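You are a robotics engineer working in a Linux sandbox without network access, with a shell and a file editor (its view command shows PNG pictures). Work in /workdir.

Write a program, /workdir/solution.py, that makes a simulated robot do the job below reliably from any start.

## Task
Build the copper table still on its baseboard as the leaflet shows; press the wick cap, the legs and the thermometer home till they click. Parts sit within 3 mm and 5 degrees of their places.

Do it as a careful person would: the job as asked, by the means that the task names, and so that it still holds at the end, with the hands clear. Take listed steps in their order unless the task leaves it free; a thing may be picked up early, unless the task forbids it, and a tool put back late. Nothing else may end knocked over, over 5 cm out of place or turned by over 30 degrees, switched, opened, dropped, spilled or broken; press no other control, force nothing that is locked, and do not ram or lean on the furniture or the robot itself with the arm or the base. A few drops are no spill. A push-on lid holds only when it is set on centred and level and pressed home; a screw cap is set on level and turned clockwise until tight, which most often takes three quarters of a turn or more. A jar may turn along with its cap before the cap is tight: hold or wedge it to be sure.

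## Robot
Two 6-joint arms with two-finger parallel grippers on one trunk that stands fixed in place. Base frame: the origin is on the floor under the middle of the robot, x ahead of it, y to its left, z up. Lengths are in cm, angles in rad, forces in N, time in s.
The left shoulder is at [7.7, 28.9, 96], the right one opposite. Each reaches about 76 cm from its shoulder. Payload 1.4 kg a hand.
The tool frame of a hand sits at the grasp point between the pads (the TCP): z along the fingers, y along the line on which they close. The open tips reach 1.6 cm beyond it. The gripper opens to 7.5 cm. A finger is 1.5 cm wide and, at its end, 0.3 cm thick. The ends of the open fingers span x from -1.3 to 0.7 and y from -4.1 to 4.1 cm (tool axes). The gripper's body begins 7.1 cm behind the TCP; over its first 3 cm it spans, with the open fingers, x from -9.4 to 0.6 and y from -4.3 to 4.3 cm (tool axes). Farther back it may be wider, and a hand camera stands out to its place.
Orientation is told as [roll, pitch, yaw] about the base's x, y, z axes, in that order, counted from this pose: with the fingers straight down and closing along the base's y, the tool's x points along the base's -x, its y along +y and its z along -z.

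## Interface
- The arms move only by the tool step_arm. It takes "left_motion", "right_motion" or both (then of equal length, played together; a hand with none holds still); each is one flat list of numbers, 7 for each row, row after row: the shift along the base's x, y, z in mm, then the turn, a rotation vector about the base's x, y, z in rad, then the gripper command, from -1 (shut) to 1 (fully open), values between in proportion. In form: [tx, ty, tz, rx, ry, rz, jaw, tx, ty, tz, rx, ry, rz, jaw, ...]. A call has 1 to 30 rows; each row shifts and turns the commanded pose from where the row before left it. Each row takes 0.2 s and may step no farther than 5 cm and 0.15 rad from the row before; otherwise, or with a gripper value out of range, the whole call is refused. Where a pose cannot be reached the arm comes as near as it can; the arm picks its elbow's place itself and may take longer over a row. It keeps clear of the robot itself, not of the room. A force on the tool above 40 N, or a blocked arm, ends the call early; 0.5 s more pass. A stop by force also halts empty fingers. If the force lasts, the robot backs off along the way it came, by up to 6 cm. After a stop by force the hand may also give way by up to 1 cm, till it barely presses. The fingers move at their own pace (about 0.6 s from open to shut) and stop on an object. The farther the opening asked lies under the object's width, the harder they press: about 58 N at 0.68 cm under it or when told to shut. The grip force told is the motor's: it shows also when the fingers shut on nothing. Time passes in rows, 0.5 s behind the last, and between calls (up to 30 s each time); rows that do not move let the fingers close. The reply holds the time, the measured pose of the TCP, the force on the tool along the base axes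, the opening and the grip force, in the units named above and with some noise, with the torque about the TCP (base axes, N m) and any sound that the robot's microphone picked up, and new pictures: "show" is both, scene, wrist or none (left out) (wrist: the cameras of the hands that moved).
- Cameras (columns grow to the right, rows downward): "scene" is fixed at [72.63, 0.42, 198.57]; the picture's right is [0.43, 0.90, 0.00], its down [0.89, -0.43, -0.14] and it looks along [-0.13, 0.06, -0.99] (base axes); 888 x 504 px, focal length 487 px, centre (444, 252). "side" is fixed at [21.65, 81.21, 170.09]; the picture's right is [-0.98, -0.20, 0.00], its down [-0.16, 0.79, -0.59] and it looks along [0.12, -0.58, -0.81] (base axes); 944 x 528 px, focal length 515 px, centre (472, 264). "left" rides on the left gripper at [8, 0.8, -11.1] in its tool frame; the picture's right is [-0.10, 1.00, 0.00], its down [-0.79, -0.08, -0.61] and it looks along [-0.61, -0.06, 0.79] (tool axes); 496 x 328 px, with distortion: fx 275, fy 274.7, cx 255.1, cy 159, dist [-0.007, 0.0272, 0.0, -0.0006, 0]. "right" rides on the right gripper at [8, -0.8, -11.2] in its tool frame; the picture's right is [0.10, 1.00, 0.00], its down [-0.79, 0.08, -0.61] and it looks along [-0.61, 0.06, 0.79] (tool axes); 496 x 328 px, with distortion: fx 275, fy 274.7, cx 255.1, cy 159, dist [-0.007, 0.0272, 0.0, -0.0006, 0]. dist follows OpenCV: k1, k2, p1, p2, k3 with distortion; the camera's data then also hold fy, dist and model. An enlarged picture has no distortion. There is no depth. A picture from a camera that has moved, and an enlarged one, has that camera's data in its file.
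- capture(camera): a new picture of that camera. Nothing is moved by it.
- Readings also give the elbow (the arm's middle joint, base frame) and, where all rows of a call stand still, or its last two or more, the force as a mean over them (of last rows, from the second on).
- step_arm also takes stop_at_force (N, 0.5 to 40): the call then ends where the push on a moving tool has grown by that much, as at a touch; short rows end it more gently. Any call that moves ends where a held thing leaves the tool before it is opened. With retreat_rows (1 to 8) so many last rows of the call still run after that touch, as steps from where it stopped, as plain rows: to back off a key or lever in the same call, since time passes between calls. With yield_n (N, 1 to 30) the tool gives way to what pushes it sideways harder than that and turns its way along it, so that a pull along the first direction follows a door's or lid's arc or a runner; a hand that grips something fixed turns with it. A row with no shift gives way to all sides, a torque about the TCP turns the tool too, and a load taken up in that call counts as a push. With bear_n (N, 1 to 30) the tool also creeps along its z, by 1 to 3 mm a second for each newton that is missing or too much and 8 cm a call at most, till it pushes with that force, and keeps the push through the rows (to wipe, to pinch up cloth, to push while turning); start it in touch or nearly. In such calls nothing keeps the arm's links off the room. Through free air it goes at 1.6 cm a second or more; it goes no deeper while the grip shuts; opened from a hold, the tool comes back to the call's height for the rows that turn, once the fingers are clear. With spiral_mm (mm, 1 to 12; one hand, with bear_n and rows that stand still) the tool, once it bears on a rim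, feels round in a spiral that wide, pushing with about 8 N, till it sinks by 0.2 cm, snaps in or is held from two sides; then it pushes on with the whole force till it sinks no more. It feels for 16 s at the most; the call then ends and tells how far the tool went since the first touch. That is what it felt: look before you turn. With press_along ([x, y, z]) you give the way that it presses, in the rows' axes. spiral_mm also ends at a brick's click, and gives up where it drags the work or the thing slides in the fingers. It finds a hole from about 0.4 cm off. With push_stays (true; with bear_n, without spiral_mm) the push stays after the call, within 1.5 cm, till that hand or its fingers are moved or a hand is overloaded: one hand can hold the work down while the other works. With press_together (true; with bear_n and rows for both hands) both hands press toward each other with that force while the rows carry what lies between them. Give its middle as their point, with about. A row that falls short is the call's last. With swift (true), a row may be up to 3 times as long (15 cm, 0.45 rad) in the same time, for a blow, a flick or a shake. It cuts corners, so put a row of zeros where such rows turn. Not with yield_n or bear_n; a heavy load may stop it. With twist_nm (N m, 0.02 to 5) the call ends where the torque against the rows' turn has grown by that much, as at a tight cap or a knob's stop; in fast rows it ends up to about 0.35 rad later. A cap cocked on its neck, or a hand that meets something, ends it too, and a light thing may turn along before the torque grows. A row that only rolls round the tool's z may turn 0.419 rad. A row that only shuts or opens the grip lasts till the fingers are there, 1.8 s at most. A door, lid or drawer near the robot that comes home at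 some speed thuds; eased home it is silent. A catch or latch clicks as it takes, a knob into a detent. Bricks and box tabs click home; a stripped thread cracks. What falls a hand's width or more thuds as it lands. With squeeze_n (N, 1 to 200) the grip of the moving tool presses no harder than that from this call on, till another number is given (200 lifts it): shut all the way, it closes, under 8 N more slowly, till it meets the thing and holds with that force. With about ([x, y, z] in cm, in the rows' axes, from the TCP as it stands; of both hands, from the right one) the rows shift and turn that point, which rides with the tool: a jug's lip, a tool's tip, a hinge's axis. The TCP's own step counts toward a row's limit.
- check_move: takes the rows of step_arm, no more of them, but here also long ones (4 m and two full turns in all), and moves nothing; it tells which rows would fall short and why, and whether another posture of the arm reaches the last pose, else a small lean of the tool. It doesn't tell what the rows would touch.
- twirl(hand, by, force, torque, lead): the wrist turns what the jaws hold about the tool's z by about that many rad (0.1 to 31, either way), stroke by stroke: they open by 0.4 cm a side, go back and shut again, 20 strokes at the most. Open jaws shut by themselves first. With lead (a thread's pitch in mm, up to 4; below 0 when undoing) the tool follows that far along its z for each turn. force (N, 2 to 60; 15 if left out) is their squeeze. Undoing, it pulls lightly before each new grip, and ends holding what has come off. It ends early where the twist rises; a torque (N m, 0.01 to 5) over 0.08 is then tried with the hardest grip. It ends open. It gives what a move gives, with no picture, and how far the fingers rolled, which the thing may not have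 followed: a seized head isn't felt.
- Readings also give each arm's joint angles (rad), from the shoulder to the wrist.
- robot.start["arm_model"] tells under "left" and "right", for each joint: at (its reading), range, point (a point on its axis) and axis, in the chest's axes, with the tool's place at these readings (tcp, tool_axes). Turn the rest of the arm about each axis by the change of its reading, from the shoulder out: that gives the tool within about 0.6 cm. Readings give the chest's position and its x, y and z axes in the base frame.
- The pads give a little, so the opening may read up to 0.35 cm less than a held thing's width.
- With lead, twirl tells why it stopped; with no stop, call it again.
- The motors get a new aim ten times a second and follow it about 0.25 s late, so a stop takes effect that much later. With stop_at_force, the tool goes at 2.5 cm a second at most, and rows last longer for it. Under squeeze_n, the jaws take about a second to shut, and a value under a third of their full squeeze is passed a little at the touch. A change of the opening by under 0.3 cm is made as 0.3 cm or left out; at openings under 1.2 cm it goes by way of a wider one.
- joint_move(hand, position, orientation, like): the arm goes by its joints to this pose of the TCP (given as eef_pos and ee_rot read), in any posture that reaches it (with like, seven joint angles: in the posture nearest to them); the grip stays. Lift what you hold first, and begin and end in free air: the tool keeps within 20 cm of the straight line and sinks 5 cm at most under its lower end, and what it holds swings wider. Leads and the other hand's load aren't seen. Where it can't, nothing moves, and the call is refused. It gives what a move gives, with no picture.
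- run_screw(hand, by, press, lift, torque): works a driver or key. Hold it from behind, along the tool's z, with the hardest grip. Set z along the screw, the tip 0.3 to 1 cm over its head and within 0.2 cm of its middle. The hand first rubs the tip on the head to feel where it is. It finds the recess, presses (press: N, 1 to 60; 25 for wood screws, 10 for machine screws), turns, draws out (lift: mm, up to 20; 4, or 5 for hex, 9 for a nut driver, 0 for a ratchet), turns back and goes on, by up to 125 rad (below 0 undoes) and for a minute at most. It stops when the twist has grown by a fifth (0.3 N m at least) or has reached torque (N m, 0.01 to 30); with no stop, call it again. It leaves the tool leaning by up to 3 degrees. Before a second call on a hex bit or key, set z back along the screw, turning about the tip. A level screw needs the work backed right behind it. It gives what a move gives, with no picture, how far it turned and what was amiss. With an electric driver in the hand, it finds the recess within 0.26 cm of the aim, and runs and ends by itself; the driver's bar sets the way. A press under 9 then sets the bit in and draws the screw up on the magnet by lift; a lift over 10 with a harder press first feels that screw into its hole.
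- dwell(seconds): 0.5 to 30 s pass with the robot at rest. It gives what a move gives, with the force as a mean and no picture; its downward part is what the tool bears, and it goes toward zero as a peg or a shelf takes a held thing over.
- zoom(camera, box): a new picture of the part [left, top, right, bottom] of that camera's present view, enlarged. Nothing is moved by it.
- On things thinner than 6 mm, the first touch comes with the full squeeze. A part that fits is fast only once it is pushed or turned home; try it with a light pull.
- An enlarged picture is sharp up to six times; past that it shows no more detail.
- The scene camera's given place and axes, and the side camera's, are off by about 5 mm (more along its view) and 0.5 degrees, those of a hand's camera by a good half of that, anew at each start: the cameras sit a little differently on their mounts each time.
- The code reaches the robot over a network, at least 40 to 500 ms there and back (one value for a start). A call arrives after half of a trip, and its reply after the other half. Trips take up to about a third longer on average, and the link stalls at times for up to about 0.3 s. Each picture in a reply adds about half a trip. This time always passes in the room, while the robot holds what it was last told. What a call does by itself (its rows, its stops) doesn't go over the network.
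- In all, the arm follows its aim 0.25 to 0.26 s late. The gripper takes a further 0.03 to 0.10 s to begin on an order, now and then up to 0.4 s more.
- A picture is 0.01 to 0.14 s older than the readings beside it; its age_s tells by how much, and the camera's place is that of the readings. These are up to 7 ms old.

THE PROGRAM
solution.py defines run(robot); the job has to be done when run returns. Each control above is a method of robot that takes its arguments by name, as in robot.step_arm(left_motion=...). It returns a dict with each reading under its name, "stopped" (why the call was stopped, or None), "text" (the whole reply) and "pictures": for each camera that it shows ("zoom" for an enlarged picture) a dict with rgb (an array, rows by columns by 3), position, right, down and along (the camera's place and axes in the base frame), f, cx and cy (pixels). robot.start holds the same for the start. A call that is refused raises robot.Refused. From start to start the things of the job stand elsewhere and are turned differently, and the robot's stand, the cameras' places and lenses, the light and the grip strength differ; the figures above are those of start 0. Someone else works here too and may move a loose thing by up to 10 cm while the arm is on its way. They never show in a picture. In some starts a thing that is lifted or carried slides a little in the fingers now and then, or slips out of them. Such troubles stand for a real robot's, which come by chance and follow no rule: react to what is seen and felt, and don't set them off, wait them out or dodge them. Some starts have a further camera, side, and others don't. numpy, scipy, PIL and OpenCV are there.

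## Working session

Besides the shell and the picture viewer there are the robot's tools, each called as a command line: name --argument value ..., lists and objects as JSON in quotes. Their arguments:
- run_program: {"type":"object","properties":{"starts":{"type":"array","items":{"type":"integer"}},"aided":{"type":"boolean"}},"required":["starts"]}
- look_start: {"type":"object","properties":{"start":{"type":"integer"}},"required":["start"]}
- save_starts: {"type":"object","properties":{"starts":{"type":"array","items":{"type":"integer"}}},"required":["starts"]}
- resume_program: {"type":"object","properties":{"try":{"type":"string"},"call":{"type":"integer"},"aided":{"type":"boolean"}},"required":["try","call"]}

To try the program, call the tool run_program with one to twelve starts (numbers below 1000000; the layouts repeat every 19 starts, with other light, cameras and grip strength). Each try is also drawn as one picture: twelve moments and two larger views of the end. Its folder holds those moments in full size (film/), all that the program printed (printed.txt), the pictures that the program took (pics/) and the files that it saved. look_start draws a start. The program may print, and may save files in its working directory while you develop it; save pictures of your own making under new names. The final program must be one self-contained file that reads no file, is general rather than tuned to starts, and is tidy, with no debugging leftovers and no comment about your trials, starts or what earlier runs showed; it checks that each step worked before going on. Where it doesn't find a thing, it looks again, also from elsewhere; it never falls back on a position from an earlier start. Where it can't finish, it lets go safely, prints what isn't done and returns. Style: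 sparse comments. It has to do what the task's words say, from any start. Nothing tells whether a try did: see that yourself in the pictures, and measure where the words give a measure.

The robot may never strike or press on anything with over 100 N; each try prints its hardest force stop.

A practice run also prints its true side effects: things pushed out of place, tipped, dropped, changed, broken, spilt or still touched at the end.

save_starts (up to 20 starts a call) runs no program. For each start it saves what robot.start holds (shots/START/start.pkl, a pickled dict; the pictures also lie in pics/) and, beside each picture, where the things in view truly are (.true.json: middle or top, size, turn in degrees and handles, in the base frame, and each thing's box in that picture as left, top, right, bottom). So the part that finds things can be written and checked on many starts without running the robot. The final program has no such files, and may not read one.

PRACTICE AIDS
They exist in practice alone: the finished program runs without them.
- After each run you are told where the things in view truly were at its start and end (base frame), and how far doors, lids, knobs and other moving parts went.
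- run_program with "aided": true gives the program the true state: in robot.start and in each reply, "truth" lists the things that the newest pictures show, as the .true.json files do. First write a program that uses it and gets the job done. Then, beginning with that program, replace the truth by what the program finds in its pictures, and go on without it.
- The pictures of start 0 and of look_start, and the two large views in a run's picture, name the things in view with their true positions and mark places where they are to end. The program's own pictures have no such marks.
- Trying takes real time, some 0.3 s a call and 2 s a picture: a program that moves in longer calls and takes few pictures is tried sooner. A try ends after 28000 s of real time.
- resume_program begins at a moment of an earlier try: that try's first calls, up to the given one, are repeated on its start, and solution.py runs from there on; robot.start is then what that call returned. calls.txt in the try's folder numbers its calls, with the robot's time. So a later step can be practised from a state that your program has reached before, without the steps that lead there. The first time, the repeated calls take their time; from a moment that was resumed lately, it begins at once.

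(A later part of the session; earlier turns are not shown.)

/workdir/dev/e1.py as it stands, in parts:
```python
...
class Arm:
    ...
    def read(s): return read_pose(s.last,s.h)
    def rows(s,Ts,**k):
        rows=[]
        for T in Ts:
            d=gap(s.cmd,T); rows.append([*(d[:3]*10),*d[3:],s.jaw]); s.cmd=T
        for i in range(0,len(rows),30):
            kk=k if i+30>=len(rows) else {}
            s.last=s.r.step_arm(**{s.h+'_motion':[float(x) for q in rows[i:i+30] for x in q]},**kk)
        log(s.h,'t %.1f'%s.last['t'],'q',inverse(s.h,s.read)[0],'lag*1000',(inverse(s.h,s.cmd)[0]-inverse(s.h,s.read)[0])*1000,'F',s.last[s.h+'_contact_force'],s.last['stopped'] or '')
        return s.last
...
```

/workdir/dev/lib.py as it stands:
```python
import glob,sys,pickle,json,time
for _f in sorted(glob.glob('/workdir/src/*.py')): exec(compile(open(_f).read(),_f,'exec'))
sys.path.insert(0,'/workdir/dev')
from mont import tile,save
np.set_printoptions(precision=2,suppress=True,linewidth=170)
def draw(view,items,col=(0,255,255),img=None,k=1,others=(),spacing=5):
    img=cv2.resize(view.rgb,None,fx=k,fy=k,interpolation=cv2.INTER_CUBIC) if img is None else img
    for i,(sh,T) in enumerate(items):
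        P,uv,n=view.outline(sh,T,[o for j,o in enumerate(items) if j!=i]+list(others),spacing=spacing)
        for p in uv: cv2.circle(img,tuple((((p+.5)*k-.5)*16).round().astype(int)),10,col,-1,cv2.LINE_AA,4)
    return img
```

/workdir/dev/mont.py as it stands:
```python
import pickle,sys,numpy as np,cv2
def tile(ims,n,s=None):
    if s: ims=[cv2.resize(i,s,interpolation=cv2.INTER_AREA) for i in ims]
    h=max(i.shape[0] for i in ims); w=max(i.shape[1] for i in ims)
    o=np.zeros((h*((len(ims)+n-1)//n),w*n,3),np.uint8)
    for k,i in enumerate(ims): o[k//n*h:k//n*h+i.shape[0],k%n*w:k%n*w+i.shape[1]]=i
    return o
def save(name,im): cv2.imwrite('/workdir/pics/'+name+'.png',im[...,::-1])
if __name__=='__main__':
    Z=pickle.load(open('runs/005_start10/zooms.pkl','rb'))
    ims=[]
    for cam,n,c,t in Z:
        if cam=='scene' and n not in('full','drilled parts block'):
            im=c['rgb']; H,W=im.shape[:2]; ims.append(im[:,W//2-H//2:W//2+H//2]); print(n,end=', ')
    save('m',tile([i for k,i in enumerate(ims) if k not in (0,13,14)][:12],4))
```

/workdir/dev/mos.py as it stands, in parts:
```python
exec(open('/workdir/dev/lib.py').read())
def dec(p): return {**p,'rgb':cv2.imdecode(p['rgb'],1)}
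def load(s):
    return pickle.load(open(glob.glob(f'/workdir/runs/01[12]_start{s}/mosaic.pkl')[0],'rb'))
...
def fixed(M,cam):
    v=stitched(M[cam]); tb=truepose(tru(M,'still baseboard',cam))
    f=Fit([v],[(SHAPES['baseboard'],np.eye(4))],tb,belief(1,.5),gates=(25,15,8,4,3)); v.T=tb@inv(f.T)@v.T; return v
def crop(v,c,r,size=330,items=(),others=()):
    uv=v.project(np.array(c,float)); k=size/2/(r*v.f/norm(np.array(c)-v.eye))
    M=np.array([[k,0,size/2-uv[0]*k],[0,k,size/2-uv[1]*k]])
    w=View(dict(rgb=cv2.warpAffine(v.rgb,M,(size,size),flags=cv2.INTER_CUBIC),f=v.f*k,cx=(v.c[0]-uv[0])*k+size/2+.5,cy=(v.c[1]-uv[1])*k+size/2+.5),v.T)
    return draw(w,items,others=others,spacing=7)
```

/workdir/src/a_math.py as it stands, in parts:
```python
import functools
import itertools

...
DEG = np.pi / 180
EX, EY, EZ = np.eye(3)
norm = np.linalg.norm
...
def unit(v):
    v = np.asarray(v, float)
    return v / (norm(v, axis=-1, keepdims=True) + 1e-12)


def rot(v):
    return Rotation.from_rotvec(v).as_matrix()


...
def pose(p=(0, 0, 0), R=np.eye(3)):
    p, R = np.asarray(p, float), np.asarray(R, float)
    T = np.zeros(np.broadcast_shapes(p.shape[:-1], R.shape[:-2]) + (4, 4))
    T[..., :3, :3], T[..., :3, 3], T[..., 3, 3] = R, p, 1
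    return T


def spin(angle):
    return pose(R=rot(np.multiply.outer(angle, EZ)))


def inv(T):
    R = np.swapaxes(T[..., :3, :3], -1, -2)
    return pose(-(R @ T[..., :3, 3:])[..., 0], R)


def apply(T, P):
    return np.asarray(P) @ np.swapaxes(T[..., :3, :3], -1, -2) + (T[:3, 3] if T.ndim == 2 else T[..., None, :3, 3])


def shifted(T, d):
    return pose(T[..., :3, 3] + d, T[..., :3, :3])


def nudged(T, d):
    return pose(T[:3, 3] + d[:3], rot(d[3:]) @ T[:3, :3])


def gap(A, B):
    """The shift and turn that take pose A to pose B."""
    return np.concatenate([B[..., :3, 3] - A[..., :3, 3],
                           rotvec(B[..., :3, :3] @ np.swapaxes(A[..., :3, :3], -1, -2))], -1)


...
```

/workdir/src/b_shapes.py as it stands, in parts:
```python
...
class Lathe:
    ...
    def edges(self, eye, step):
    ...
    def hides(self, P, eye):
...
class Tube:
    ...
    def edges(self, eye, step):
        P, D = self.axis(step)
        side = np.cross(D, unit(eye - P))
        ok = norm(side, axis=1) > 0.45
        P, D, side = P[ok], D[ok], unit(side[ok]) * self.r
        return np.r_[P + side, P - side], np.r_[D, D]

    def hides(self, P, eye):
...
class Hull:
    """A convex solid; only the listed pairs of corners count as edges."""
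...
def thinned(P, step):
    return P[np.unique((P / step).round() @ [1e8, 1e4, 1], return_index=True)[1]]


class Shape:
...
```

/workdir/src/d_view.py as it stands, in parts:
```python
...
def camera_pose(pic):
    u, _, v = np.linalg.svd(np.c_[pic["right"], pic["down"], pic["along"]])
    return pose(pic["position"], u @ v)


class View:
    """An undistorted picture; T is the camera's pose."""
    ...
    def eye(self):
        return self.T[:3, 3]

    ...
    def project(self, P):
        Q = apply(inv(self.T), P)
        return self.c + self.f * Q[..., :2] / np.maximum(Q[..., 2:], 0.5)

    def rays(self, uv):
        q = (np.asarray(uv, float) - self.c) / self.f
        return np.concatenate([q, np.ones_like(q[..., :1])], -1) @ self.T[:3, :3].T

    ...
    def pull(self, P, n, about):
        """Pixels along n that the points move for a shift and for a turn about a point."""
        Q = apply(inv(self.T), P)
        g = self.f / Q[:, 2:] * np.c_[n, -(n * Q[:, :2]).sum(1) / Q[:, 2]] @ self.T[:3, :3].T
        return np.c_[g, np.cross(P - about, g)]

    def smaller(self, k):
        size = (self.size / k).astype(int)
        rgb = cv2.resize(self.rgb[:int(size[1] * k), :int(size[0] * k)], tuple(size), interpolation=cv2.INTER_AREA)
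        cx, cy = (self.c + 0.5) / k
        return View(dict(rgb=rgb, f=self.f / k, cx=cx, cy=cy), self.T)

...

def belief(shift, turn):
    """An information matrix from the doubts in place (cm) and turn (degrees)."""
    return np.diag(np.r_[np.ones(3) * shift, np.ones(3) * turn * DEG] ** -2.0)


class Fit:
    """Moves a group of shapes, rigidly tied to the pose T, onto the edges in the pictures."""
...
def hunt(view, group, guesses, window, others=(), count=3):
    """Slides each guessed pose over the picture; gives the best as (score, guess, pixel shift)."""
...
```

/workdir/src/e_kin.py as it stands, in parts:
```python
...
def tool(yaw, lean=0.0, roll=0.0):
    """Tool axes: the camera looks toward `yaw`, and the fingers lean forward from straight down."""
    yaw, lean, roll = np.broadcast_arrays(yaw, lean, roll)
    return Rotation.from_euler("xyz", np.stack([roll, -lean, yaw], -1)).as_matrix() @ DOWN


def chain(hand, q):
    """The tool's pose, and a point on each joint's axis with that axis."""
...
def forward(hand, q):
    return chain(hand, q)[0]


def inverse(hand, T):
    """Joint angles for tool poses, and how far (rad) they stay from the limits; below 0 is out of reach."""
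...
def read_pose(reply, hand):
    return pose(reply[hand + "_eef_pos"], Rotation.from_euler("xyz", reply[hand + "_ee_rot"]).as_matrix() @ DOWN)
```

```bash
cd /workdir; cat > src/f_arm.py <<'E'

# ---------------------------------------------------------------- cameras and arms

PLAY, KICK = np.array([3, 10, 7, 5, 4.5, 4]) * 0.9e-3, 0.004
OPEN = 7.5


class Mishap(Exception):
    """A step did not go as meant."""


class Camera:
    """A fixed camera; `drift` corrects its given place."""

    def __init__(self, robot, name):
        self.robot, self.name, self.drift = robot, name, np.eye(4)
        self.lens = View(robot.start["pictures"][name])

    def placed(self, given=None):
        return self.drift @ self.lens.T

    def zoom(self, lo, hi):
        pic = self.robot.zoom(camera=self.name, box=[int(x) for x in (*lo, *hi)])["pictures"]["zoom"]
        view = View(pic, self.placed(camera_pose(pic)))
        view.given = camera_pose(pic)
        return view

    def look(self, point, radius):
        """An enlarged picture of the room round a point."""
        lens, p = self.lens, apply(inv(self.placed()), point)
        depth = max(p[2], 1.0)
        half = lens.size * np.clip(radius * lens.f * norm(p) / depth ** 2 / lens.size[1], 1 / 12, 0.5)
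        middle = np.clip(lens.c + lens.f * p[:2] / depth, half, lens.size - half)
        return self.zoom(middle - half, middle + half)


def sag(q):
    """How far the links bend under their own weight, unseen by the motors."""
    upper, fore, hand = np.moveaxis(np.sin(np.cumsum(q[..., 1:4], -1) - [0, CRANK, CRANK]), -1, 0)
    return DEG * np.stack([0 * hand, 0.5 * upper, 2.5 * (fore - 1) + 0.6 * hand, 0.5 * hand, 0 * hand, 0 * hand], -1)


class Arm(Camera):
    """Works in true poses: `bias`, `mount` and `drift` correct what the motors and the camera's data tell."""

    def __init__(self, robot, name, readings):
        super().__init__(robot, name)
        self.readings, self.jaw, self.load = readings, OPEN, None
        self.bias, self.side = np.zeros(6), np.zeros(6)
        self.mount = self.given_mount = inv(read_pose(robot.start, name)) @ self.lens.T

    def true(self, read):
        raw = inverse(self.name, read)[0]
        return raw + self.bias + sag(raw)

    def raw(self, q):
        return q - self.bias - sag(q - self.bias)

    @property
    def q(self):
        return self.true(read_pose(self.readings, self.name))

    @property
    def T(self):
        return self.drift @ forward(self.name, self.q)

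    @property
    def width(self):
        return self.readings[self.name + "_grip_width"]

    def placed(self, given=None):
        q = self.q if given is None else self.true(given @ inv(self.given_mount))
        return self.drift @ forward(self.name, q) @ self.mount

    def solve(self, T):
        q, slack = inverse(self.name, inv(self.drift) @ T)
        raw = self.raw(q)
        stretch = np.minimum(slack + 0.02, (raw[..., 2] - CRANK - 0.12) / 4)
        return q, np.minimum(stretch, np.minimum(raw - LOW, HIGH - raw).min(-1))

    def send(self, steps, **options):
        rows = np.c_[np.reshape(steps, (-1, 6)) * [10, 10, 10, 1, 1, 1], np.full(np.size(steps) // 6, self.jaw / 3.75 - 1)]
        self.readings.update(self.robot.step_arm(**{self.name + "_motion": rows.ravel().tolist()}, **options))
        return not self.readings["stopped"]

    def play(self, path, **options):
        """One row for each posture; a joint that turns back is first led across its friction's dead band."""
        path = np.vstack([self.q, path])
        sides = [self.side]
        for d in np.diff(path, axis=0):
            sides.append(np.clip(sides[-1] + d / KICK, -1, 1))
        aims = forward(self.name, self.raw(path) + PLAY * np.array(sides))
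        steps = gap(aims[:-1], aims[1:])
        for i in range(0, len(steps), 30):
            self.side = sides[min(i + 30, len(steps))]
            if not self.send(steps[i:i + 30], **options):
                return False
        return True

    def line(self, T, step=1.2, **options):
        start = self.T
        d = gap(start, T)
        n = int(max(norm(d[:3]) / step, norm(d[3:]) / 0.06)) + 1
        q, slack = self.solve(np.array([nudged(start, d * (i + 1) / n) for i in range(n)]))
        if slack.min() < -0.03:
            raise Mishap("a pose is out of reach")
        return self.play(q, **options)

    def reach(self, T, within=0.1, tries=4):
        """Goes straight to a pose, then takes out what the soft joints leave."""
        for i in range(tries):
            d = gap(self.T, T)
            if norm(d[:3]) < within and norm(d[3:]) < 0.08 * within:
                break
            if not self.line(nudged(self.T, d * (1 if norm(d[:3]) > 0.3 else 0.75))):
                raise Mishap(self.readings["stopped"])

    def follow(self, postures):
        path, last = [], self.q
        for q in postures:
            n = int(np.abs((q - last) * [1.4, 1.4, 1.1, 1, 1, 0.9]).sum() / 0.1) + 1
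            u = (1 - np.cos(np.linspace(0, np.pi, n + 2)[1:])) / 2
            path += list(last + np.outer((u + np.linspace(0, 1, n + 2)[1:]) / 2, q - last)) + [q]
            last = q
        if not self.play(path):
            raise Mishap(self.readings["stopped"])

    def grip(self, width, **options):
        self.jaw = float(np.clip(width, 0, OPEN))
        self.send(np.zeros((4, 6)), **options)
E
cat > src/g_room.py <<'E'

# ---------------------------------------------------------------- things, and the room between them

class Body:
    """A thing whose pose is kept relative to what carries it."""

    def __init__(self, kind, T, parent=None):
        self.kind, self.shape = kind, SHAPES[kind]
        self.put(T, parent)

    def put(self, T, parent=None):
        self.parent, self.local = parent, T if parent is None else inv(parent.T) @ T

    @property
    def T(self):
        return self.local if self.parent is None else self.parent.T @ self.local

    @property
    def centre(self):
        return apply(self.T, self.shape.centre)


def solids(bodies):
    return [(body.shape, body.T) for body in bodies]


def finger_section(z):
    """How thick a finger is, and where its back edge lies."""
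    return (np.interp(z, [-7.1, -4.3, -1.5, -0.8, 1.6], [2.65, 1.84, 0.67, 0.55, 0.3]),
            np.interp(z, [-5.5, -4.3, 1.6], [-9.4, -5.8, -0.7]))


def finger_balls():
    for z in (1.45, 1, 0.5, 0, -0.55, -1.15, -1.8, -2.6, -3.5, -4.6, -6):
        thick, back = finger_section(z)
        for x in np.linspace(back + thick / 2, 0.7 - thick / 2, int((0.7 - back) / max(0.6, 0.8 * thick)) + 2):
            yield from ((x, side * thick / 2, z, thick / 2) for side in (-1, 1))


FINGERS = np.array(list(finger_balls()))
PALM = np.array([(x, y, -8.6, 2) for x in (-7.9, -5.5, -3.2, -0.9) for y in (-2.8, 0, 2.8)]
                + [(-4.4, 0, z, 3.6) for z in (-12, -15, -18)] + [(-8, 0, -13, 2.8)]
                + [(x, 0, -12, 1.5) for x in (0.5, 2.5, 4.5, 6.5)] + [(8.6, y, -11.9, 2.3) for y in (-0.7, 0.7)])
LINKS = np.array([(1 - u, u, 0) for u in np.linspace(0, 1, 7)] + [(0, 0.5, 0.5), (0, 0, 1)])
RADII = np.r_[FINGERS[:, 3], PALM[:, 3], np.full(len(LINKS), 5.3)]
GLOBE = unit([p for p in itertools.product(np.linspace(-1, 1, 5), repeat=3) if max(map(abs, p)) == 1])
TRUNK = Shape(box((-8, -39, 82), (11, 39, 88)), box((-8, -11, 88), (6, 11, 150)), grain=1.5)


def balls(arm, q, width):
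    """The middles of spheres that wrap the fingers, the hand and the forearm."""
    T, joints, _ = chain(arm.name, q)
    fingers = FINGERS[:, :3] + np.outer(np.sign(FINGERS[:, 1]), EY) * width / 2
    return apply(arm.drift, np.concatenate([apply(T, np.r_[fingers, PALM[:, :3]]), LINKS @ joints[..., 2:5, :]], -2))


@functools.lru_cache
def gripper(width):
    fingers = [Hull([(x, side * (width / 2 + u), z) for z in span for u in (-0.03, finger_section(z)[0] + 0.08)
                     for x in (0.78, finger_section(z)[1] - 0.08)])
               for side in (-1, 1) for span in ((1.5, -1.5), (-1.5, -5.5, -7.1))]
    return Shape(*fingers, box((-9.4, -4.3, -10.1), (0.6, 4.3, -7.1)), grain=2)


def screens(arm, own=False, q=None, width=None):
    """What an arm hides from a camera."""
    T, joints, _ = chain(arm.name, arm.q if q is None else q)
    out = [(gripper(round(arm.width if width is None else width, 1)), arm.drift @ T)]
    if not own:
        lens = apply(T, [(-4.4, 0, -12), (8, 0, -12), (9, 0, -12)])
        links = Tube(np.r_[joints[1:5], lens[:1]], 4.6)
        out.append((Shape(links, Tube(lens[:2], 0.9), Tube(lens[1:], 2.1), grain=3), arm.drift))
    return out


class Room:
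    """Tells how much room an arm has among the given solids and the other arm."""

    def __init__(self, things, other=None, q=None):
        clouds = [apply(T, shape.cloud) for shape, T in things] + [TRUNK.cloud]
        if other is not None:
            P = balls(other, other.q if q is None else q, other.width)
            wide = RADII[:, None, None] + 1.5
            clouds.append(thinned((P[:, None] + wide * GLOBE).reshape(-1, 3), 1.2))
        self.tree = cKDTree(np.concatenate(clouds), balanced_tree=False, compact_nodes=False)

    def around(self, P, r, most):
        d = self.tree.query(P, distance_upper_bound=np.max(r) + most)[0]
        return np.minimum((np.minimum(d, P[..., 2] - TABLE) - r).min(-1), most)

    def gaps(self, arm, q, width, load=None):
        """The room left round the fingers, round the rest of the arm and round what it carries."""
        P, cuts = balls(arm, q, width), (0, 80, len(FINGERS), len(RADII) - len(LINKS), len(RADII))
        tips, roots, palm, links = (self.around(P[..., a:b, :], RADII[a:b], 2) for a, b in zip(cuts, cuts[1:]))
        carried = 2 + 0 * tips
        if load is not None:
            shape, local = load
            carried = self.around(apply(arm.drift @ forward(arm.name, q) @ local, shape.points), 0.2, 2)
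        return np.stack([np.minimum(tips, roots), np.minimum(palm, links), carried], -1)

    def passes(self, arm, start, end, width, load, least):
        """Whether the straight way between two postures keeps the room asked for, less so near its ends."""
        length = np.abs(end - start) @ [55, 55, 45, 28, 20, 12]
        u = np.linspace(0, 1, int(length / 1.2) + 3)[1:-1, None]
        need = np.minimum(np.minimum(least[0] + 0.1 * u * length, least[1] + 0.1 * (1 - u) * length), least[2])
        q = start + u * (end - start)
        return all((self.gaps(arm, q[k::5], width, load) >= need[k::5]).all() for k in range(min(5, len(q))))

    def route(self, arm, goal, width, load=None):
        """Postures to pass on a clear way to the goal."""
        ends = np.array([arm.q, goal])
        rng = np.random.default_rng(0)
        raised = [q + lift * np.array([0, -1, bend, -bend / 2, 0, 0]) for q in ends for lift in (0.1, 0.2, 0.35, 0.55) for bend in (0, 1)]
        between = ends[0] + rng.uniform(-0.1, 1.1, (90, 1)) * (goal - ends[0]) + rng.normal([0, -0.25, 0.1, 0, 0, 0], 0.25, (90, 6))
        nodes = np.r_[raised, between]
        nodes = nodes[arm.solve(arm.drift @ forward(arm.name, nodes))[1] > 0.03]
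        nodes = np.r_[ends, nodes]
        room = self.gaps(arm, nodes, width, load)
        for wanted in (1.7, 0.9, 0.4):
            least = np.minimum(room - 0.15, wanted)
            cost, known = norm((nodes[:, None] - nodes) * [1.4, 1.4, 1, 0.7, 0.5, 0.4], axis=2) + 0.1, set()
            tight = np.r_[False, False, room[2:].min(1) < wanted]
            cost[tight], cost[:, tight] = np.inf, np.inf
            for _ in range(120):
                far, before = dijkstra(cost, indices=1, return_predecessors=True)
                if np.isinf(far[0]):
                    break
                way = [0]
                while way[-1] != 1:
                    way.append(before[way[-1]])
                for i, j in zip(way, way[1:]):
                    if (i, j) not in known and not self.passes(arm, nodes[i], nodes[j], width, load, (least[i], least[j], wanted)):
                        cost[i, j] = cost[j, i] = np.inf
                        break
                    known.add((i, j))
                else:
                    return nodes[way[1:]]
        raise Mishap("there is no clear way for the %s arm" % arm.name)
E
cat >> src/d_view.py <<'E'


def seek(views, group, T, prior, others=(), guesses=None):
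    """A fit that may start further off than the edges lie apart."""
    doubt, (shape, L) = np.linalg.inv(prior), group[0]
    centre, starts, small = apply(T @ L, shape.centre), [T], []
    for view in views:
        J = view.pull(np.array([centre, centre]), np.eye(2), T[:3, 3])
        spread = 3 * np.sqrt(np.linalg.eigvalsh(J @ doubt @ J.T)[1])
        k = float(np.clip(min(spread / 15, shape.radius * view.f / norm(centre - view.eye) / 35), 1, 4))
        small.append(view.smaller(k))
        for _, guess, shift in hunt(small[-1], group, guesses or [T], int(min(spread / k, 150)) + 2, others)[:3 if guesses else 2]:
            start = nudged(guess, doubt @ J.T @ np.linalg.solve(J @ doubt @ J.T + np.eye(2), shift * k))
            if guess is not T or norm(shift) > 2.5:
                starts.append(start)
    if len(starts) > 1:
        fits = [Fit(small, group, start, prior, others, (6, 4), T) for start in starts]
        starts = [max(fits, key=lambda fit: fit.total - 0.3 * fit.strain).T]
    return Fit(views, group, starts[0], prior, others, (10, 5, 3), T)
E
python - <<'E'
def sub(f,a,b,n=1):
    s=open(f).read(); assert a in s,(f,a); open(f,'w').write(s.replace(a,b,n))
sub('/workdir/src/d_view.py','''def belief(shift, turn):
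    """An information matrix from the doubts in place (cm) and turn (degrees)."""
    return np.diag(np.r_[np.ones(3) * shift, np.ones(3) * turn * DEG] ** -2.0)''','''def belief(shift, turn, axes=np.eye(3)):
    """An information matrix from the doubts in place (cm) and turn (degrees) along the given axes."""
    axes = np.kron(np.eye(2), axes)
    return axes @ np.diag(np.r_[np.ones(3) * shift, np.ones(3) * turn * DEG] ** -2.0) @ axes.T''')
E
cat > dev/t.py <<'E'
exec(open('/workdir/dev/mos.py').read())
# trunk overlay
ims=[]
for s,c in((20,'scene'),(29,'scene'),(33,'scene'),(26,'scene')):
    v=fixed(load(s),c); ims.append(crop(v,[2,0,88],50,500,[(TRUNK,np.eye(4))]))
save('m',tile(ims,4)); print(len(FINGERS),len(RADII))
E
python dev/t.py
```

```text
138 169
```

View /workdir/pics/m.png

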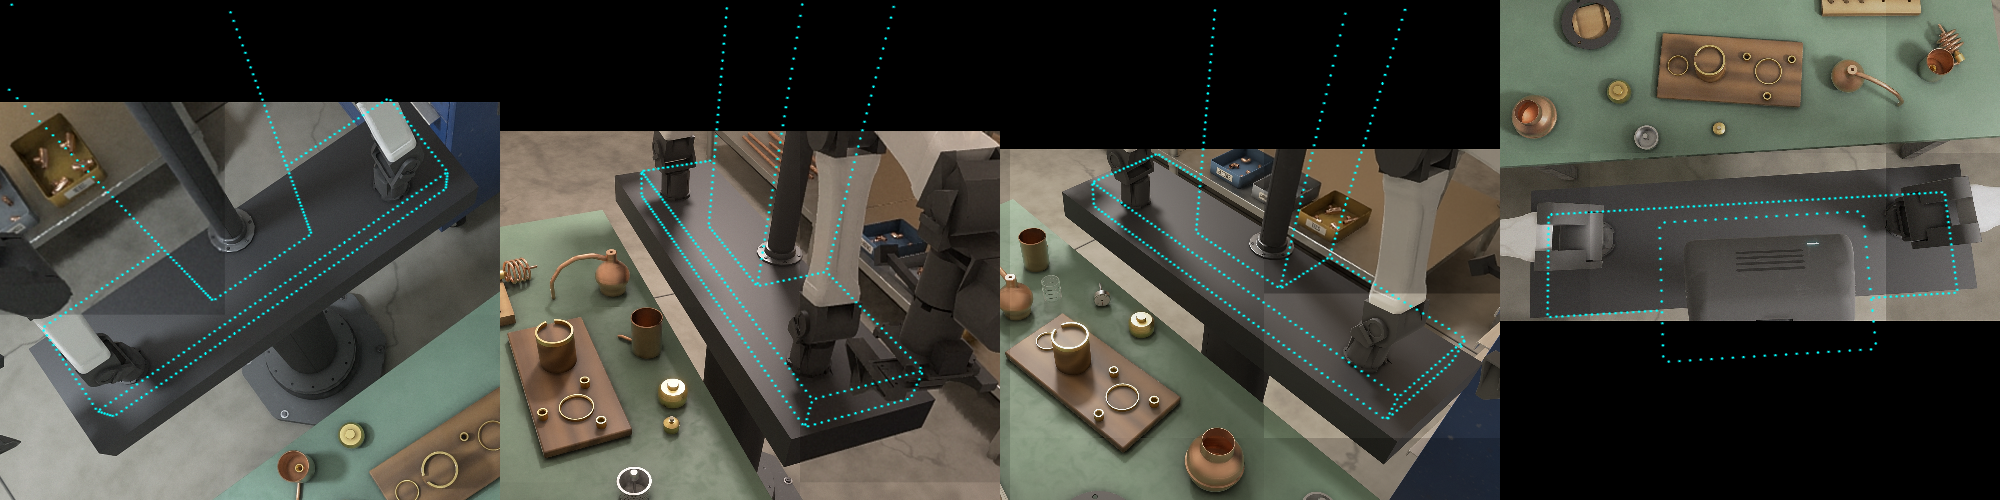

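```bash
cd /workdir; cat > dev/t.py <<'E'
exec(open('/workdir/dev/mos.py').read())
vs=[fixed(load(s),c) for s,c in((20,'scene'),(29,'scene'),(33,'scene'),(26,'scene'))]
def ray(i,x,y):
    v=vs[i]; c=np.array([2,0,88.]); k=250/(50*v.f/norm(c-v.eye)); return v.eye,unit(v.rays(v.project(c)+(np.array([x-500*i,y])-250)/k))
def tri(L):
    A=sum(np.eye(3)-np.outer(d,d) for e,d in L); b=sum((np.eye(3)-np.outer(d,d))@e for e,d in L); return np.linalg.solve(A,b)
print(tri([ray(0,476,178),ray(1,789,440),ray(2,1413,440),ray(3,1530,188)]))
print(tri([ray(1,615,176),ray(2,1062,193),ray(3,1960,165)]))
print(tri([ray(1,787,466),ray(2,1411,463)]), tri([ray(1,935,397),ray(2,1483,348)]))
E
python dev/t.py
```

```text
[15.78 43.64 86.5 ]
[ 16.14 -43.65  85.28]
[18.55 46.91 85.8 ] [-9.57 41.95 85.69]
```

```bash
cd /workdir; python - <<'E'
def sub(f,a,b,n=1):
    s=open(f).read(); assert a in s,(f,a); open(f,'w').write(s.replace(a,b,n))
f='/workdir/src/g_room.py'
sub(f,'TRUNK = Shape(box((-8, -39, 82), (11, 39, 88)), box((-8, -11, 88), (6, 11, 150)), grain=1.5)',
 'TRUNK = Shape(box((-10, -44, 80), (16.5, 44, 86.5)), box((-10, -11, 87), (5, 11, 150)), grain=1.5)')
sub(f,'''    fingers = FINGERS[:, :3] + np.outer(np.sign(FINGERS[:, 1]), EY) * width / 2
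    return apply(arm.drift, np.concatenate([apply(T, np.r_[fingers, PALM[:, :3]]), LINKS @ joints[..., 2:5, :]], -2))''',
'''    hand = np.r_[FINGERS, PALM][:, :3] + np.multiply.outer(width, SPREAD)
    return apply(arm.drift, np.concatenate([apply(T, hand), LINKS @ joints[..., 2:5, :]], -2))''')
sub(f,'GLOBE =','SPREAD = np.outer(np.r_[np.sign(FINGERS[:, 1]), np.zeros(len(PALM))], EY) / 2\nGLOBE =')
sub('/workdir/src/a_math.py','import functools\n','import collections\nimport functools\n')
E
cat > src/h_plan.py <<'E'

# ---------------------------------------------------------------- the steps, and how each part is held

# on, at: its seat; entry: how deep it goes in; turns: in how many turned ways it fits (36 for round parts);
# click: it must be pressed home; pads: (height on its axis, width there, cost) of the places to grip it
Part = collections.namedtuple("Part", "on at entry turns click squeeze pads")
KIT = {
    "burner": Part("baseboard", (BURNER_X, 0, BOARD_TOP), 0.62, 36, False, 200, [(2.0, 5.2, 0)]),
    "cap": Part("burner", (0, 0, 2.76), 0.84, 36, True, 200, [(1.4, 2.7, 0)]),
    "leg": Part("baseboard", (BURNER_X, 0, BOARD_TOP), 1.41, 36, True, 200, [(5, 1, 0), (6.5, 1, 0.1), (8, 1, 0.3)]),
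    "ring": Part("baseboard", (BURNER_X, 0, BOARD_TOP + 9), 1.0, 3, False, 200, [(0.45, 2.3, 0)]),
    "boiler": Part("ring", (0, 0, -2.25), 2.55, 36, False, 200, [(8.15, 5, 0)]),
    "sieve": Part("boiler", (0, 0, 5.38), 3.42, 36, False, 200, [(5.1, 1.27, 0)]),
    "glass": Part("baseboard", (GLASS_X, 0, BOARD_TOP), 0.52, 36, False, 25, [(3.4, 3.8, 0)]),
    "cooler": Part("baseboard", (PEDESTAL_X, 0, 8.03), 0.84, 1, False, 200, [(5, 5.74, 0), (6.6, 5.74, 0.1)]),
    "coil": Part("cooler", (0, 0, 0.3), 7.5, 36, False, 200, [(9, 1.88, 0), (4.8, 5.3, 2), (0.9, 0.56, 3)]),
    "head": Part("boiler", (0, 0, 7.7), 3.3, 1, False, 200, [(8.7, 2.16, 0)]),
    "thermometer": Part("head", (0, 0, 5.62), 3.67, 36, True, 200, [(5, 3.6, 0)]),
}
TURNS = spin(np.arange(36) * 10 * DEG)
PAD, LOOSE = np.array([0, 0, 0.6]), 1.4


@functools.lru_cache
def holds(kind):
    """Tool poses in a part's frame, by hold and by turn about its axis; the widths and costs of the holds."""
    leans = np.arange(-180, 180, 12) if kind in ("coil", "thermometer") else np.arange(-24, 100, 8)
    sides = (-5.65, 5.65) if kind == "ring" else (0,)
    poses, widths, costs = [], [], []
    for (z, width, cost), lean, y in itertools.product(KIT[kind].pads, leans, sides):
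        R = tool(0, lean * DEG)
        poses.append(pose([0.3 * (y != 0) * -1, y, z] - R @ PAD, R))
        widths.append(width)
        costs.append(cost + abs(lean - (80 if len(leans) > 20 else 20)) / 80)
    return TURNS @ np.array(poses)[:, None], np.array(widths), np.array(costs)


def opening(width):
    return np.minimum(width + LOOSE, OPEN)


def effort(arm, room, T, width, wanted=True):
    """How awkward each tool pose is for an arm: infinite where it is out of reach or has no room."""
    q, slack = arm.solve(T)
    cost = 7 * np.maximum(0.18 - slack, 0) + 0.3 * np.abs(q[..., 4]) + 0.1 * np.abs(q[..., 5])
    cost = np.where((slack > 0.025) & wanted, cost, np.inf)
    ok = np.isfinite(cost)
    if room is not None and ok.any():
        fingers, rest, _ = room.gaps(arm, q[ok], np.broadcast_to(width, ok.shape)[ok]).T
        crowd = 2.5 * np.maximum(0.65 - fingers, 0) + 0.6 * np.maximum(1.6 - rest, 0)
        cost[ok] += np.where((fingers > 0.08) & (rest > 0.1), crowd, np.inf)
    return cost


def best_turn(cost, turns):
    """For each hold, the least cost among the turns that leave a part looking the same."""
    return np.tile(cost.reshape(*cost.shape[:-1], turns, -1).min(-2), turns)


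def way_out(arm, room, T, width, rise):
    """The shift that takes open fingers clear of a part, if there is one and the hand can also rise."""
    back = -T[:3, 2]
    ways = unit([back, 2 * back + EZ, back + EZ, back + 2.5 * EZ, EZ, back - 0.4 * EZ, EZ]) * np.r_[np.full(6, 4.5), rise][:, None]
    q, slack = arm.solve(shifted(T, ways[:, None] * np.linspace(0.2, 1, 5)[:, None]))
    gaps = room.gaps(arm, q, width)
    score = np.minimum(gaps[..., 0], 0.6).mean(1) + 0.3 * gaps[:, -1, :2].min(1) - 0.02 * np.arange(7)
    ok = (slack.min(1) > 0.01) & (gaps[..., :2].min((1, 2)) > 0.05)
    if slack[-1].min() > 0.01 and gaps[-1, :, 1].min() > 0.05 and ok[:-1].any():
        return ways[np.argmax(np.where(ok, score, -9)[:-1])]


SIGHT = unit([-0.4, 0, 0.92])


def vantages(arm, room, point, ranges, lowest=0):
    """Postures with room to spare from which a hand's camera has the point in clear view, and where that camera is."""
    yaw, lean, far = np.reshape(np.meshgrid(np.arange(24) * 15 * DEG, np.arange(-12, 73, 12) * DEG, ranges), (3, -1))
    R = tool(yaw, lean)
    eye = point - R @ SIGHT * far[:, None]
    T = pose(eye - R @ arm.mount[:3, 3], R)
    q, slack = arm.solve(T)
    ok = (slack > 0.1) & (np.minimum(T[:, 2, 3], eye[:, 2] - 2) > lowest)
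    ok[ok] = room.gaps(arm, q[ok], arm.jaw).min(-1) > 1.9
    return q[ok], eye[ok]
E
cat > src/j_job.py <<'E'

# ---------------------------------------------------------------- the job

PARK = np.array([1.45, -0.25, 1.95, 1.3, 0, 0])
ONE = np.eye(4)


class Cell:
    """The two arms and what stands on the table."""

    def __init__(self, robot):
        self.readings = dict(robot.start)
        self.arms = [Arm(robot, name, self.readings) for name in HANDS]
        self.fixed = [Camera(robot, name) for name in ("scene", "side") if name in robot.start["pictures"]]
        self.bodies = []

    def other(self, arm):
        return self.arms[arm is self.arms[0]]

    def named(self, kind):
        return next((body for body in self.bodies if body.kind == kind), None)

    def besides(self, *bodies):
        return [body for body in self.bodies if body not in bodies]

    def travel(self, arm, q):
        room = Room(solids(self.besides(arm.load)), self.other(arm))
        if arm.load:
            way = room.route(arm, q, arm.width, (arm.load.shape, arm.load.local))
        else:
            way = room.route(arm, q, arm.jaw)
        arm.follow(way)

    def park(self, *arms):
        for arm in arms or self.arms:
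            q = PARK * [np.sign(ROOT[arm.name][1]), 1, 1, 1, 1, 1]
            if np.abs(q - arm.q).max() > 0.15:
                self.travel(arm, q)
            arm.drift = ONE

    def hiding(self, camera, *but):
        """The solids that may stand between a camera and the given bodies."""
        return solids(self.besides(*but)) + [s for arm in self.arms for s in screens(arm, arm is camera)]

    def calibrate(self):
        """Looks at the baseboard from several sides and works out each arm's offsets and the board's place."""
        board, sights = self.named("baseboard"), []
        first, x = board.T, np.zeros(27)
        doubt = np.r_[np.tile(np.r_[np.array([1, 1, 1, 3, 3, 3]) * DEG, np.full(3, 0.3), np.full(3, 0.3 * DEG)], 2), 1, 1, DEG]

        def misses(x):
            for arm, part in zip(self.arms, (x[:12], x[12:24])):
                arm.bias, arm.mount = part[:6], nudged(arm.given_mount, part[6:])
            board.put(nudged(first, np.r_[x[24:26], 0, 0, 0, x[26]]))
            out = [W @ gap(view.T @ inv(arm.placed(view.given)) @ board.T @ inv(L), seen) for arm, view, L, seen, W in sights]
            return np.r_[np.ravel([r / np.sqrt(1 + r @ r / 30) ** 0.5 for r in out]), x / doubt]

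        for arm in self.arms:
            postures, eyes = vantages(arm, Room(solids(self.bodies), self.other(arm)), board.centre, (27, 34, 42), TABLE + 18)
            apart, good = -norm(postures[:, 4:], axis=1) - eyes[:, 2] * -0.02, 0
            for i in range(9):
                q = postures[np.argmax(apart)]
                apart = np.minimum(apart if i else np.inf, norm((postures - q) * [1.5, 1.5, 1.5, 1, 1, 0.6], axis=1))
                self.travel(arm, q)
                view = arm.zoom((70, 0), (426, 235))
                F, wide = pose(view.eye), 3.5 if good == 0 else 2 if good < 3 else 0.8
                along, L = unit(board.centre - view.eye), inv(F) @ board.T
                guesses = [nudged(F, np.r_[along * a, along * b * DEG] * wide) for a in (-0.5, 0, 0.5) for b in (-1.4, -0.7, 0, 0.7, 1.4)]
                fit = seek([view], [(board.shape, L)], F, belief(0.6 * wide, wide), self.hiding(arm, board), guesses)
                if fit.score > 0.35 and fit.count > 150:
                    spread = np.linalg.inv(fit.info + belief(9, 30)) + np.linalg.inv(belief(0.06, 0.08))
                    sights.append((arm, view, L, fit.T, np.linalg.cholesky(np.linalg.inv(spread)).T))
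                    for _ in range(3):
                        r = misses(x)
                        J = np.array([misses(x + d) - r for d in np.diag(doubt) / 100]).T * 100
                        x = x - doubt * np.linalg.lstsq(J, r, rcond=None)[0]
                    self.last = misses(x)
                    good += 1
                if good == 5:
                    break
            if good < 3:
                raise Mishap("the %s hand's camera does not find the baseboard" % arm.name)
            self.park(arm)


class Job(Cell):
    def still(self, *but):
        board = self.named("baseboard")
        return [b for b in self.besides(*but) if b is board or isinstance(b.parent, Body)]

    def register(self, camera, view, focus, *but):
        """Corrects a camera's place by what it sees of the still."""
        F, still = pose(focus), self.still(*but)
        group = sorted([(b.shape, inv(F) @ b.T) for b in still], key=lambda g: norm(apply(g[1], g[0].centre)))
        fit = seek([view], group, F, belief(0.2, 0.3), self.hiding(camera, *still))
        if fit.score > 0.25:
            camera.drift, view.T = F @ inv(fit.T) @ camera.drift, F @ inv(fit.T) @ view.T
        return fit

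    def options(self, part, T, room, wanted=(True, True)):
        G, widths, _ = holds(part.kind)
        return np.array([effort(arm, room, T @ G, opening(widths)[:, None], w) for arm, w in zip(self.arms, wanted)])

    def choose(self, part, goal, rise):
        """The arm and hold that take a part from where it is to the goal, or None."""
        (G, widths, costs), turns = holds(part.kind), KIT[part.kind].turns
        here, there = Room(solids(self.bodies)), Room(solids(self.besides(part)) + [(part.shape, goal)])
        pick = self.options(part, part.T, here)
        put = self.options(part, goal, there, np.isfinite(best_turn(pick, turns)))
        for _ in range(60):
            total = pick + best_turn(put, turns) + costs[:, None]
            a, h, t = np.unravel_index(np.argmin(total), total.shape)
            if np.isinf(total[a, h, t]):
                return None
            same = np.arange(t, t + 36, 36 // turns) % 36
            u, arm, width = same[np.argmin(put[a, h, same])], self.arms[a], opening(widths[h])
            if way_out(arm, here, part.T @ G[h, t], width, 3) is None:
                pick[a, h, t] = np.inf
            elif way_out(arm, there, goal @ G[h, u], width, rise) is None:
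                put[a, h, u] = np.inf
            else:
                return total[a, h, t], arm, G[h, t], widths[h]

    def spot(self, arm, part, shift, turn):
        """Measures a part on the table with a hand's camera."""
        view = arm.look(part.centre, part.shape.radius + 2 * shift + 0.5)
        F = pose(part.centre)
        fit = seek([view], [(part.shape, inv(F) @ part.T)], F, belief([shift, shift, 0.12], [0.6, 0.6, turn]), self.hiding(arm, part))
        if fit.score < 0.25:
            raise Mishap("the %s is not where it was" % part.kind)
        part.put(fit.T @ inv(F) @ part.T)

    def take(self, part, arm, G, width):
        back = way_out(arm, Room(solids(self.bodies)), part.T @ G, opening(width), 3)
        arm.jaw = opening(width)
        self.travel(arm, arm.solve(shifted(part.T @ G, back))[0])
        self.spot(arm, part, 0.5, 3)
        arm.reach(shifted(part.T @ G, back), 0.3, 1)
        arm.reach(part.T @ G, 0.15, 2)
        self.spot(arm, part, 0.15, 1)
        arm.reach(part.T @ G, 0.1, 3)
        arm.grip(0, squeeze_n=KIT[part.kind].squeeze)
        if abs(arm.width + 0.15 - width) > 0.45:
            raise Mishap("the fingers have not closed on the %s" % part.kind)
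        held = inv(arm.T) @ part.T
        part.parent, part.local, arm.load = arm, shifted(held, -EY * apply(held @ G, PAD)[1]), part
        arm.reach(shifted(arm.T, 3 * EZ), 0.5, 1)
        self.gauge(arm, [arm.look(part.centre, part.shape.radius + 1)], [arm], 0.15, 2)

    def gauge(self, arm, views, cameras, shift, turn):
        """Measures how a part sits in the fingers."""
        part, F = arm.load, arm.T @ pose(PAD)
        prior = belief([shift, min(shift, 0.08), shift], [turn / 2, turn, turn / 2], F[:3, :3])
        hiding = solids(self.besides(part)) + screens(arm, len(views) == 1)
        fit = seek(views, [(part.shape, inv(F) @ part.T)], F, prior, hiding)
        if fit.score > 0.25:
            part.put(fit.T @ inv(F) @ part.T, arm)
        return fit

    def aim(self, arm, goal, rise):
        """The goal, turned to suit the arm that holds the part, and the way out for its fingers."""
        part = arm.load
        goals = goal @ TURNS[::36 // KIT[part.kind].turns]
        room, width = Room(solids(self.besides(part)) + [(part.shape, goal)]), opening(arm.width)
        cost = effort(arm, room, goals @ inv(part.local), width)
        for i in np.argsort(cost)[:np.isfinite(cost).sum()]:
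            back = way_out(arm, room, goals[i] @ inv(part.local), width, rise)
            if back is not None:
                return goals[i], back
        raise Mishap("the %s cannot be set in as it is held" % part.kind)

    def post(self, arm, focus, goal, rise):
        """Brings the other hand's camera to where it sees the part and its seat from the side."""
        part, watcher = arm.load, self.other(arm)
        T = goal @ inv(part.local)
        q = arm.solve(T)[0]
        postures, eyes = vantages(watcher, Room(solids(self.bodies), arm, q), focus, (24, 31, 39, 48))
        ok = Room([], arm, arm.solve(shifted(T, rise * EZ - 4 * T[:3, 2]))[0]).gaps(watcher, postures, watcher.jaw).min(-1) > 1.5
        postures, eyes = postures[ok], eyes[ok]
        sight, own = unit(focus - eyes), unit(focus - (T @ arm.mount)[:3, 3])
        score = norm(np.cross(sight, own), axis=1) * np.minimum(norm(sight[:, :2], axis=1) + 0.2, 1) - 0.004 * norm(focus - eyes, axis=1)
        placed = shifted(goal, KIT[part.kind].entry * EZ)
        hiding = solids(self.besides(part)) + screens(arm, False, arm.solve(placed @ inv(part.local))[0])
        best = np.argsort(-score)[:30]
        for i in best:
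            P = part.shape.edges(placed, eyes[i], 0.4)[0]
            seen = ~np.any([shape.hides(To, P, eyes[i]) for shape, To in hiding], 0)
            score[i] *= np.average(seen, weights=1 / (3 + norm(P - focus, axis=1)))
        for i in best[np.argsort(-score[best])][:4]:
            try:
                return self.travel(watcher, postures[i])
            except Mishap:
                if self.readings["stopped"]:
                    raise
        raise Mishap("the other hand finds no place to watch from")
E
cat > dev/hooks.py <<'E'
# development wrapper: logging, overlays, checkpoints
import os,types
LOG=open('log.txt','w'); T0=time.time(); CALLS=[0]
def log(*a):
    print('[%d %.0fs]'%(CALLS[0],time.time()-T0),*[np.round(x,2) if isinstance(x,(float,np.ndarray,np.floating)) else x for x in a],file=LOG,flush=True)
def g6(d): return np.r_[np.round(d[:3]*10,1),np.round(d[3:]/DEG,1)]
class Spy:
    def __init__(s,robot): s.r=robot; s.start=robot.start; s.Refused=robot.Refused; s.truth={}
    def __getattr__(s,n):
        def f(**k):
            r=getattr(s.r,n)(**k); CALLS[0]+=1
            if n=='step_arm':
                opt={a:b for a,b in k.items() if 'motion' not in a}
                extra=[l for l in r['text'].split('\n') if not l.startswith(('t:','left_','right_','chest','truth'))]
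                if r['stopped'] or extra or set(opt)-{'squeeze_n'}: log('   step',opt,'|',r['stopped'],'|',' / '.join(extra)[:300])
            return r
        return f
_seek=seek; SHOTS=[0]; DRAW=[True]
def seek(views,group,T,prior,others=(),guesses=None):
    f=_seek(views,group,T,prior,others,guesses); who=sys._getframe(1).f_code.co_name
    SHOTS[0]+=1; name=[k for k,s in SHAPES.items() if s is group[0][0]][0]
    log('  seek#%d'%SHOTS[0],who,name,'score %.2f n %d strain %.1f'%(f.score,f.count,f.strain),g6(gap(T,f.T)))
    if DRAW[0]:
        os.makedirs('fits',exist_ok=True)
        ims=[draw(v,[(s,f.T@L) for s,L in group],others=others,spacing=7) for v in views]
        cv2.imwrite('fits/%03d.jpg'%SHOTS[0],tile(ims,len(ims))[...,::-1],[1,88])
    return f
NAMES={'still baseboard':'baseboard','spirit burner':'burner','wick cap':'cap','stand leg':'leg','stand ring':'ring','copper boiler':'boiler','herb sieve':'sieve','receiving glass':'glass','copper cooler':'cooler','copper coil':'coil','onion head':'head','dial thermometer':'thermometer','ring rest':'rest','drilled parts block':'block','leaflet':'leaflet'}
def from_truth(t):
    k=NAMES[t['name']]; T=pose([*t['centre'][:2],t['foot_top_z'][0]],rot(EZ*t['yaw']*DEG))
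    return k,T@pose({'head':[-4.85,0,0],'cooler':[-1.9,0,0],'leaflet':[0,-9.65,0]}.get(k,[0,0,0]))
E
sed -i 's/^from mont import tile,save/from mont import tile,save/' dev/lib.py; cat > dev/t.py <<'E'
exec(open('/workdir/dev/mos.py').read())
for s in (19,20,23,31):
    M=load(s); print([(t['name'][-8:],t['centre'],t['yaw'],t['tilt']) for t in M['scenetruth'] if t['name'][-4:] in('coil','eter','lock',' leg')])
E
python dev/t.py
```

```text
[('per coil', [80.7, -34.8, 76.6], 130.0, 92), ('tand leg', [54.7, -15.8, 79.6], -95.0, 0), ('tand leg', [54.4, -19.3, 79.6], -95.0, 0), ('tand leg', [54.1, -22.8, 79.6], -95.0, 0), ('rmometer', [62.5, 2.4, 75.8], -168.0, 90)]
[('per coil', [41.1, -35.0, 76.6], -69.0, 90), ('tand leg', [64.5, -12.5, 79.6], -90.0, 0), ('tand leg', [64.5, -16.0, 79.6], -90.0, 0), ('tand leg', [64.5, -19.5, 79.6], -90.0, 0), ('rmometer', [75.4, -22.3, 75.8], 21.0, 90)]
[('per coil', [68.4, -39.7, 76.6], -134.0, 95), ('tand leg', [52.3, -22.7, 79.6], -83.0, 0), ('tand leg', [52.7, -26.2, 79.6], -83.0, 0), ('tand leg', [53.1, -29.6, 79.6], -83.0, 0), ('rmometer', [57.1, -22.2, 76.2], 30.0, 98)]
[('per coil', [72.6, -51.5, 76.6], 104.0, 92), ('tand leg', [54.5, -22.5, 79.6], -90.0, 0), ('tand leg', [54.5, -26.0, 79.6], -90.0, 0), ('tand leg', [54.5, -29.5, 79.6], -90.0, 0), ('rmometer', [62.3, -32.3, 75.8], -65.0, 90)]
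```

```bash
cd /workdir; cat > dev/x1.py <<'E'
exec(open('/workdir/dev/lib.py').read()); exec(open('/workdir/dev/hooks.py').read())
def aided_survey(J,robot):
    for arm in J.arms: arm.follow([PARK*[np.sign(ROOT[arm.name][1]),1,1,1,1,1]])
    for t in robot.capture(camera='scene')['truth']:
        k,T=from_truth(t)
        if k in('coil','thermometer'):
            v=J.fixed[0].look(np.array(t['centre']),9); sh=SHAPES[k]; F=pose(t['centre'])
            L=pose(R=rot(EY*np.pi/2))@pose(-sh.centre)
            f=seek([v],[(sh,L)],F,belief([.7,.7,.1],[60,5,200]),guesses=[F@spin(a*DEG) for a in range(0,360,10)]); T=f.T@L
        if k in('rest','block','leaflet'): continue
        J.bodies.append(Body(k,T))
        if k=='ring': J.bodies.append(Body('rest',T@pose([0,0,-1.8],rot(EZ*-20*DEG))))
    legs=[b for b in J.bodies if b.kind=='leg']
    J.bodies.append(Body('block',legs[1].T@pose([5.75,0,-.6])))
def state(tag,arm,goal):
    r=arm.readings; h=arm.name
    log(tag,'err',g6(gap(goal,arm.load.T)),'F',r[h+'_contact_force'],r.get(h+'_mean force'),'w',arm.width,'t',r['t'])
def measure(J,arm,focus,rad,shift=.15,turn=1.5):
    part=arm.load; views=[]
    for cam in (J.other(arm),arm):
        v=cam.look(focus,rad); J.register(cam,v,focus); views.append(v)
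    return J.gauge(arm,views[::-1],None,shift,turn)
def place(J,part,goal):
    kit=KIT[part.kind]; rise=kit.entry+1.5
    plan=J.choose(part,goal,rise); c,arm,G,width=plan
    log('PLAN',part.kind,arm.name,'cost',c,'lean',np.degrees(np.arccos(-G[2,2])),'z',apply(G,PAD))
    J.take(part,arm,G,width); log('width',arm.width,'local',g6(gap(inv(G),part.local)))
    goal,back=J.aim(arm,goal,rise)
    J.travel(arm,arm.solve(shifted(goal,rise*EZ)@inv(part.local))[0])
    focus=goal[:3,3]+EZ*(kit.entry+.5); J.post(arm,focus,goal,rise)
    over=shifted(goal,(kit.entry+.3)*EZ)
    for i in range(3):
        measure(J,arm,focus,part.shape.radius+(4 if i==0 else 1.5)); state('measured',arm,over)
        if i<2: arm.reach(over@inv(part.local),.06,4); state('reached',arm,over)
    arm.line(goal@inv(part.local),.3,stop_at_force=8); state('down',arm,goal)
    measure(J,arm,focus,part.shape.radius+1.5); state('measured',arm,goal)
    for F in ((8,15,25) if kit.click else (5,)):
        arm.send(np.zeros((10,6)),bear_n=F,press_along=[0,0,-1]); state('bear %d'%F,arm,goal)
        measure(J,arm,focus,part.shape.radius+1.5); state('measured',arm,goal)
    part.put(part.T,J.named(kit.on)); arm.load=None
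    T=arm.T; arm.grip(opening(width)); log('opened',g6(gap(T,arm.T)))
    arm.reach(shifted(arm.T,back),.5,1)
    views=[]
    for cam in J.arms:
        v=cam.look(part.centre,part.shape.radius+2); J.register(cam,v,focus,part); views.append(v)
    F=pose(part.centre); f=seek(views,[(part.shape,inv(F)@part.T)],F,belief(.3,3),solids(J.besides(part))+screens(arm,True))
    part.put(f.T@inv(F)@part.T,part.parent); log('FINAL',part.kind,g6(gap(goal,part.T)))
    J.park(J.other(arm),arm)
def run(robot):
    robot=Spy(robot); J=Job(robot); aided_survey(J,robot)
    T=J.named('baseboard').T; J.calibrate(); log('board moved',g6(gap(T,J.named('baseboard').T)),'res',J.last[:-27].reshape(-1,6))
    for a in J.arms: log(a.name,np.degrees(a.bias),g6(gap(a.given_mount,a.mount)))
    for k in ('burner','cap'):
        place(J,J.named(k),J.named(KIT[k].on).T@pose(KIT[k].at))
    for leg,p in zip([b for b in J.bodies if b.kind=='leg'],THIRDS):
        place(J,leg,J.named('baseboard').T@pose(np.r_[p,0]+KIT['leg'].at))
E
echo "exec(open('/workdir/dev/x1.py').read())" > solution.py
cat > dev/fake.py <<'E'
# dry check of planner pieces without the simulator
exec(open('/workdir/dev/mos.py').read()); import os; os.chdir('/tmp'); exec(open('/workdir/dev/hooks.py').read())
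class R:
    def __init__(s,n): s.start=pickle.load(open(f'/workdir/shots/{n}/start.pkl','rb'))
J=Job(R(3)); M=load(22)
for t in M['scenetruth']:
    k,T=from_truth(t); J.bodies.append(Body(k,T))
for k in('burner','cap','leg','ring','glass','cooler'):
    t=time.time(); p=J.named(k); r=J.choose(p,J.named('baseboard').T@pose(KIT[k].at if k!='leg' else np.r_[THIRDS[0],0]+KIT[k].at),2); print(k,r and (r[0],r[1].name,np.degrees(np.arccos(-r[2][2,2]))),time.time()-t)
a=J.arms[0]; t=time.time(); print(Room(solids(J.bodies),J.arms[1]).route(a,PARK,7.5),time.time()-t)
t=time.time(); print(len(vantages(a,Room(solids(J.bodies)),J.named('baseboard').centre,(27,34,42),92)[0]),time.time()-t)
E
python dev/fake.py
```

```text
burner (np.float64(0.27514759988165843), 'left', np.float64(15.999999999999972)) 0.2738020420074463
cap (np.float64(2.916664769343976), 'left', np.float64(39.99999999999999)) 0.13452529907226562
leg (np.float64(1.0702220023536886), 'right', np.float64(64.0)) 0.3387274742126465
ring (np.float64(0.10001038674534045), 'left', np.float64(23.99999999999999)) 0.4558422565460205
glass (np.float64(0.21818469829904602), 'right', np.float64(23.99999999999999)) 0.3141641616821289
cooler (np.float64(0.8652725763099911), 'right', np.float64(40.00000000000001)) 0.2915928363800049
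[[ 1.45 -0.25  1.95  1.3   0.    0.  ]] 0.04909920692443848
26 0.01834559440612793
```

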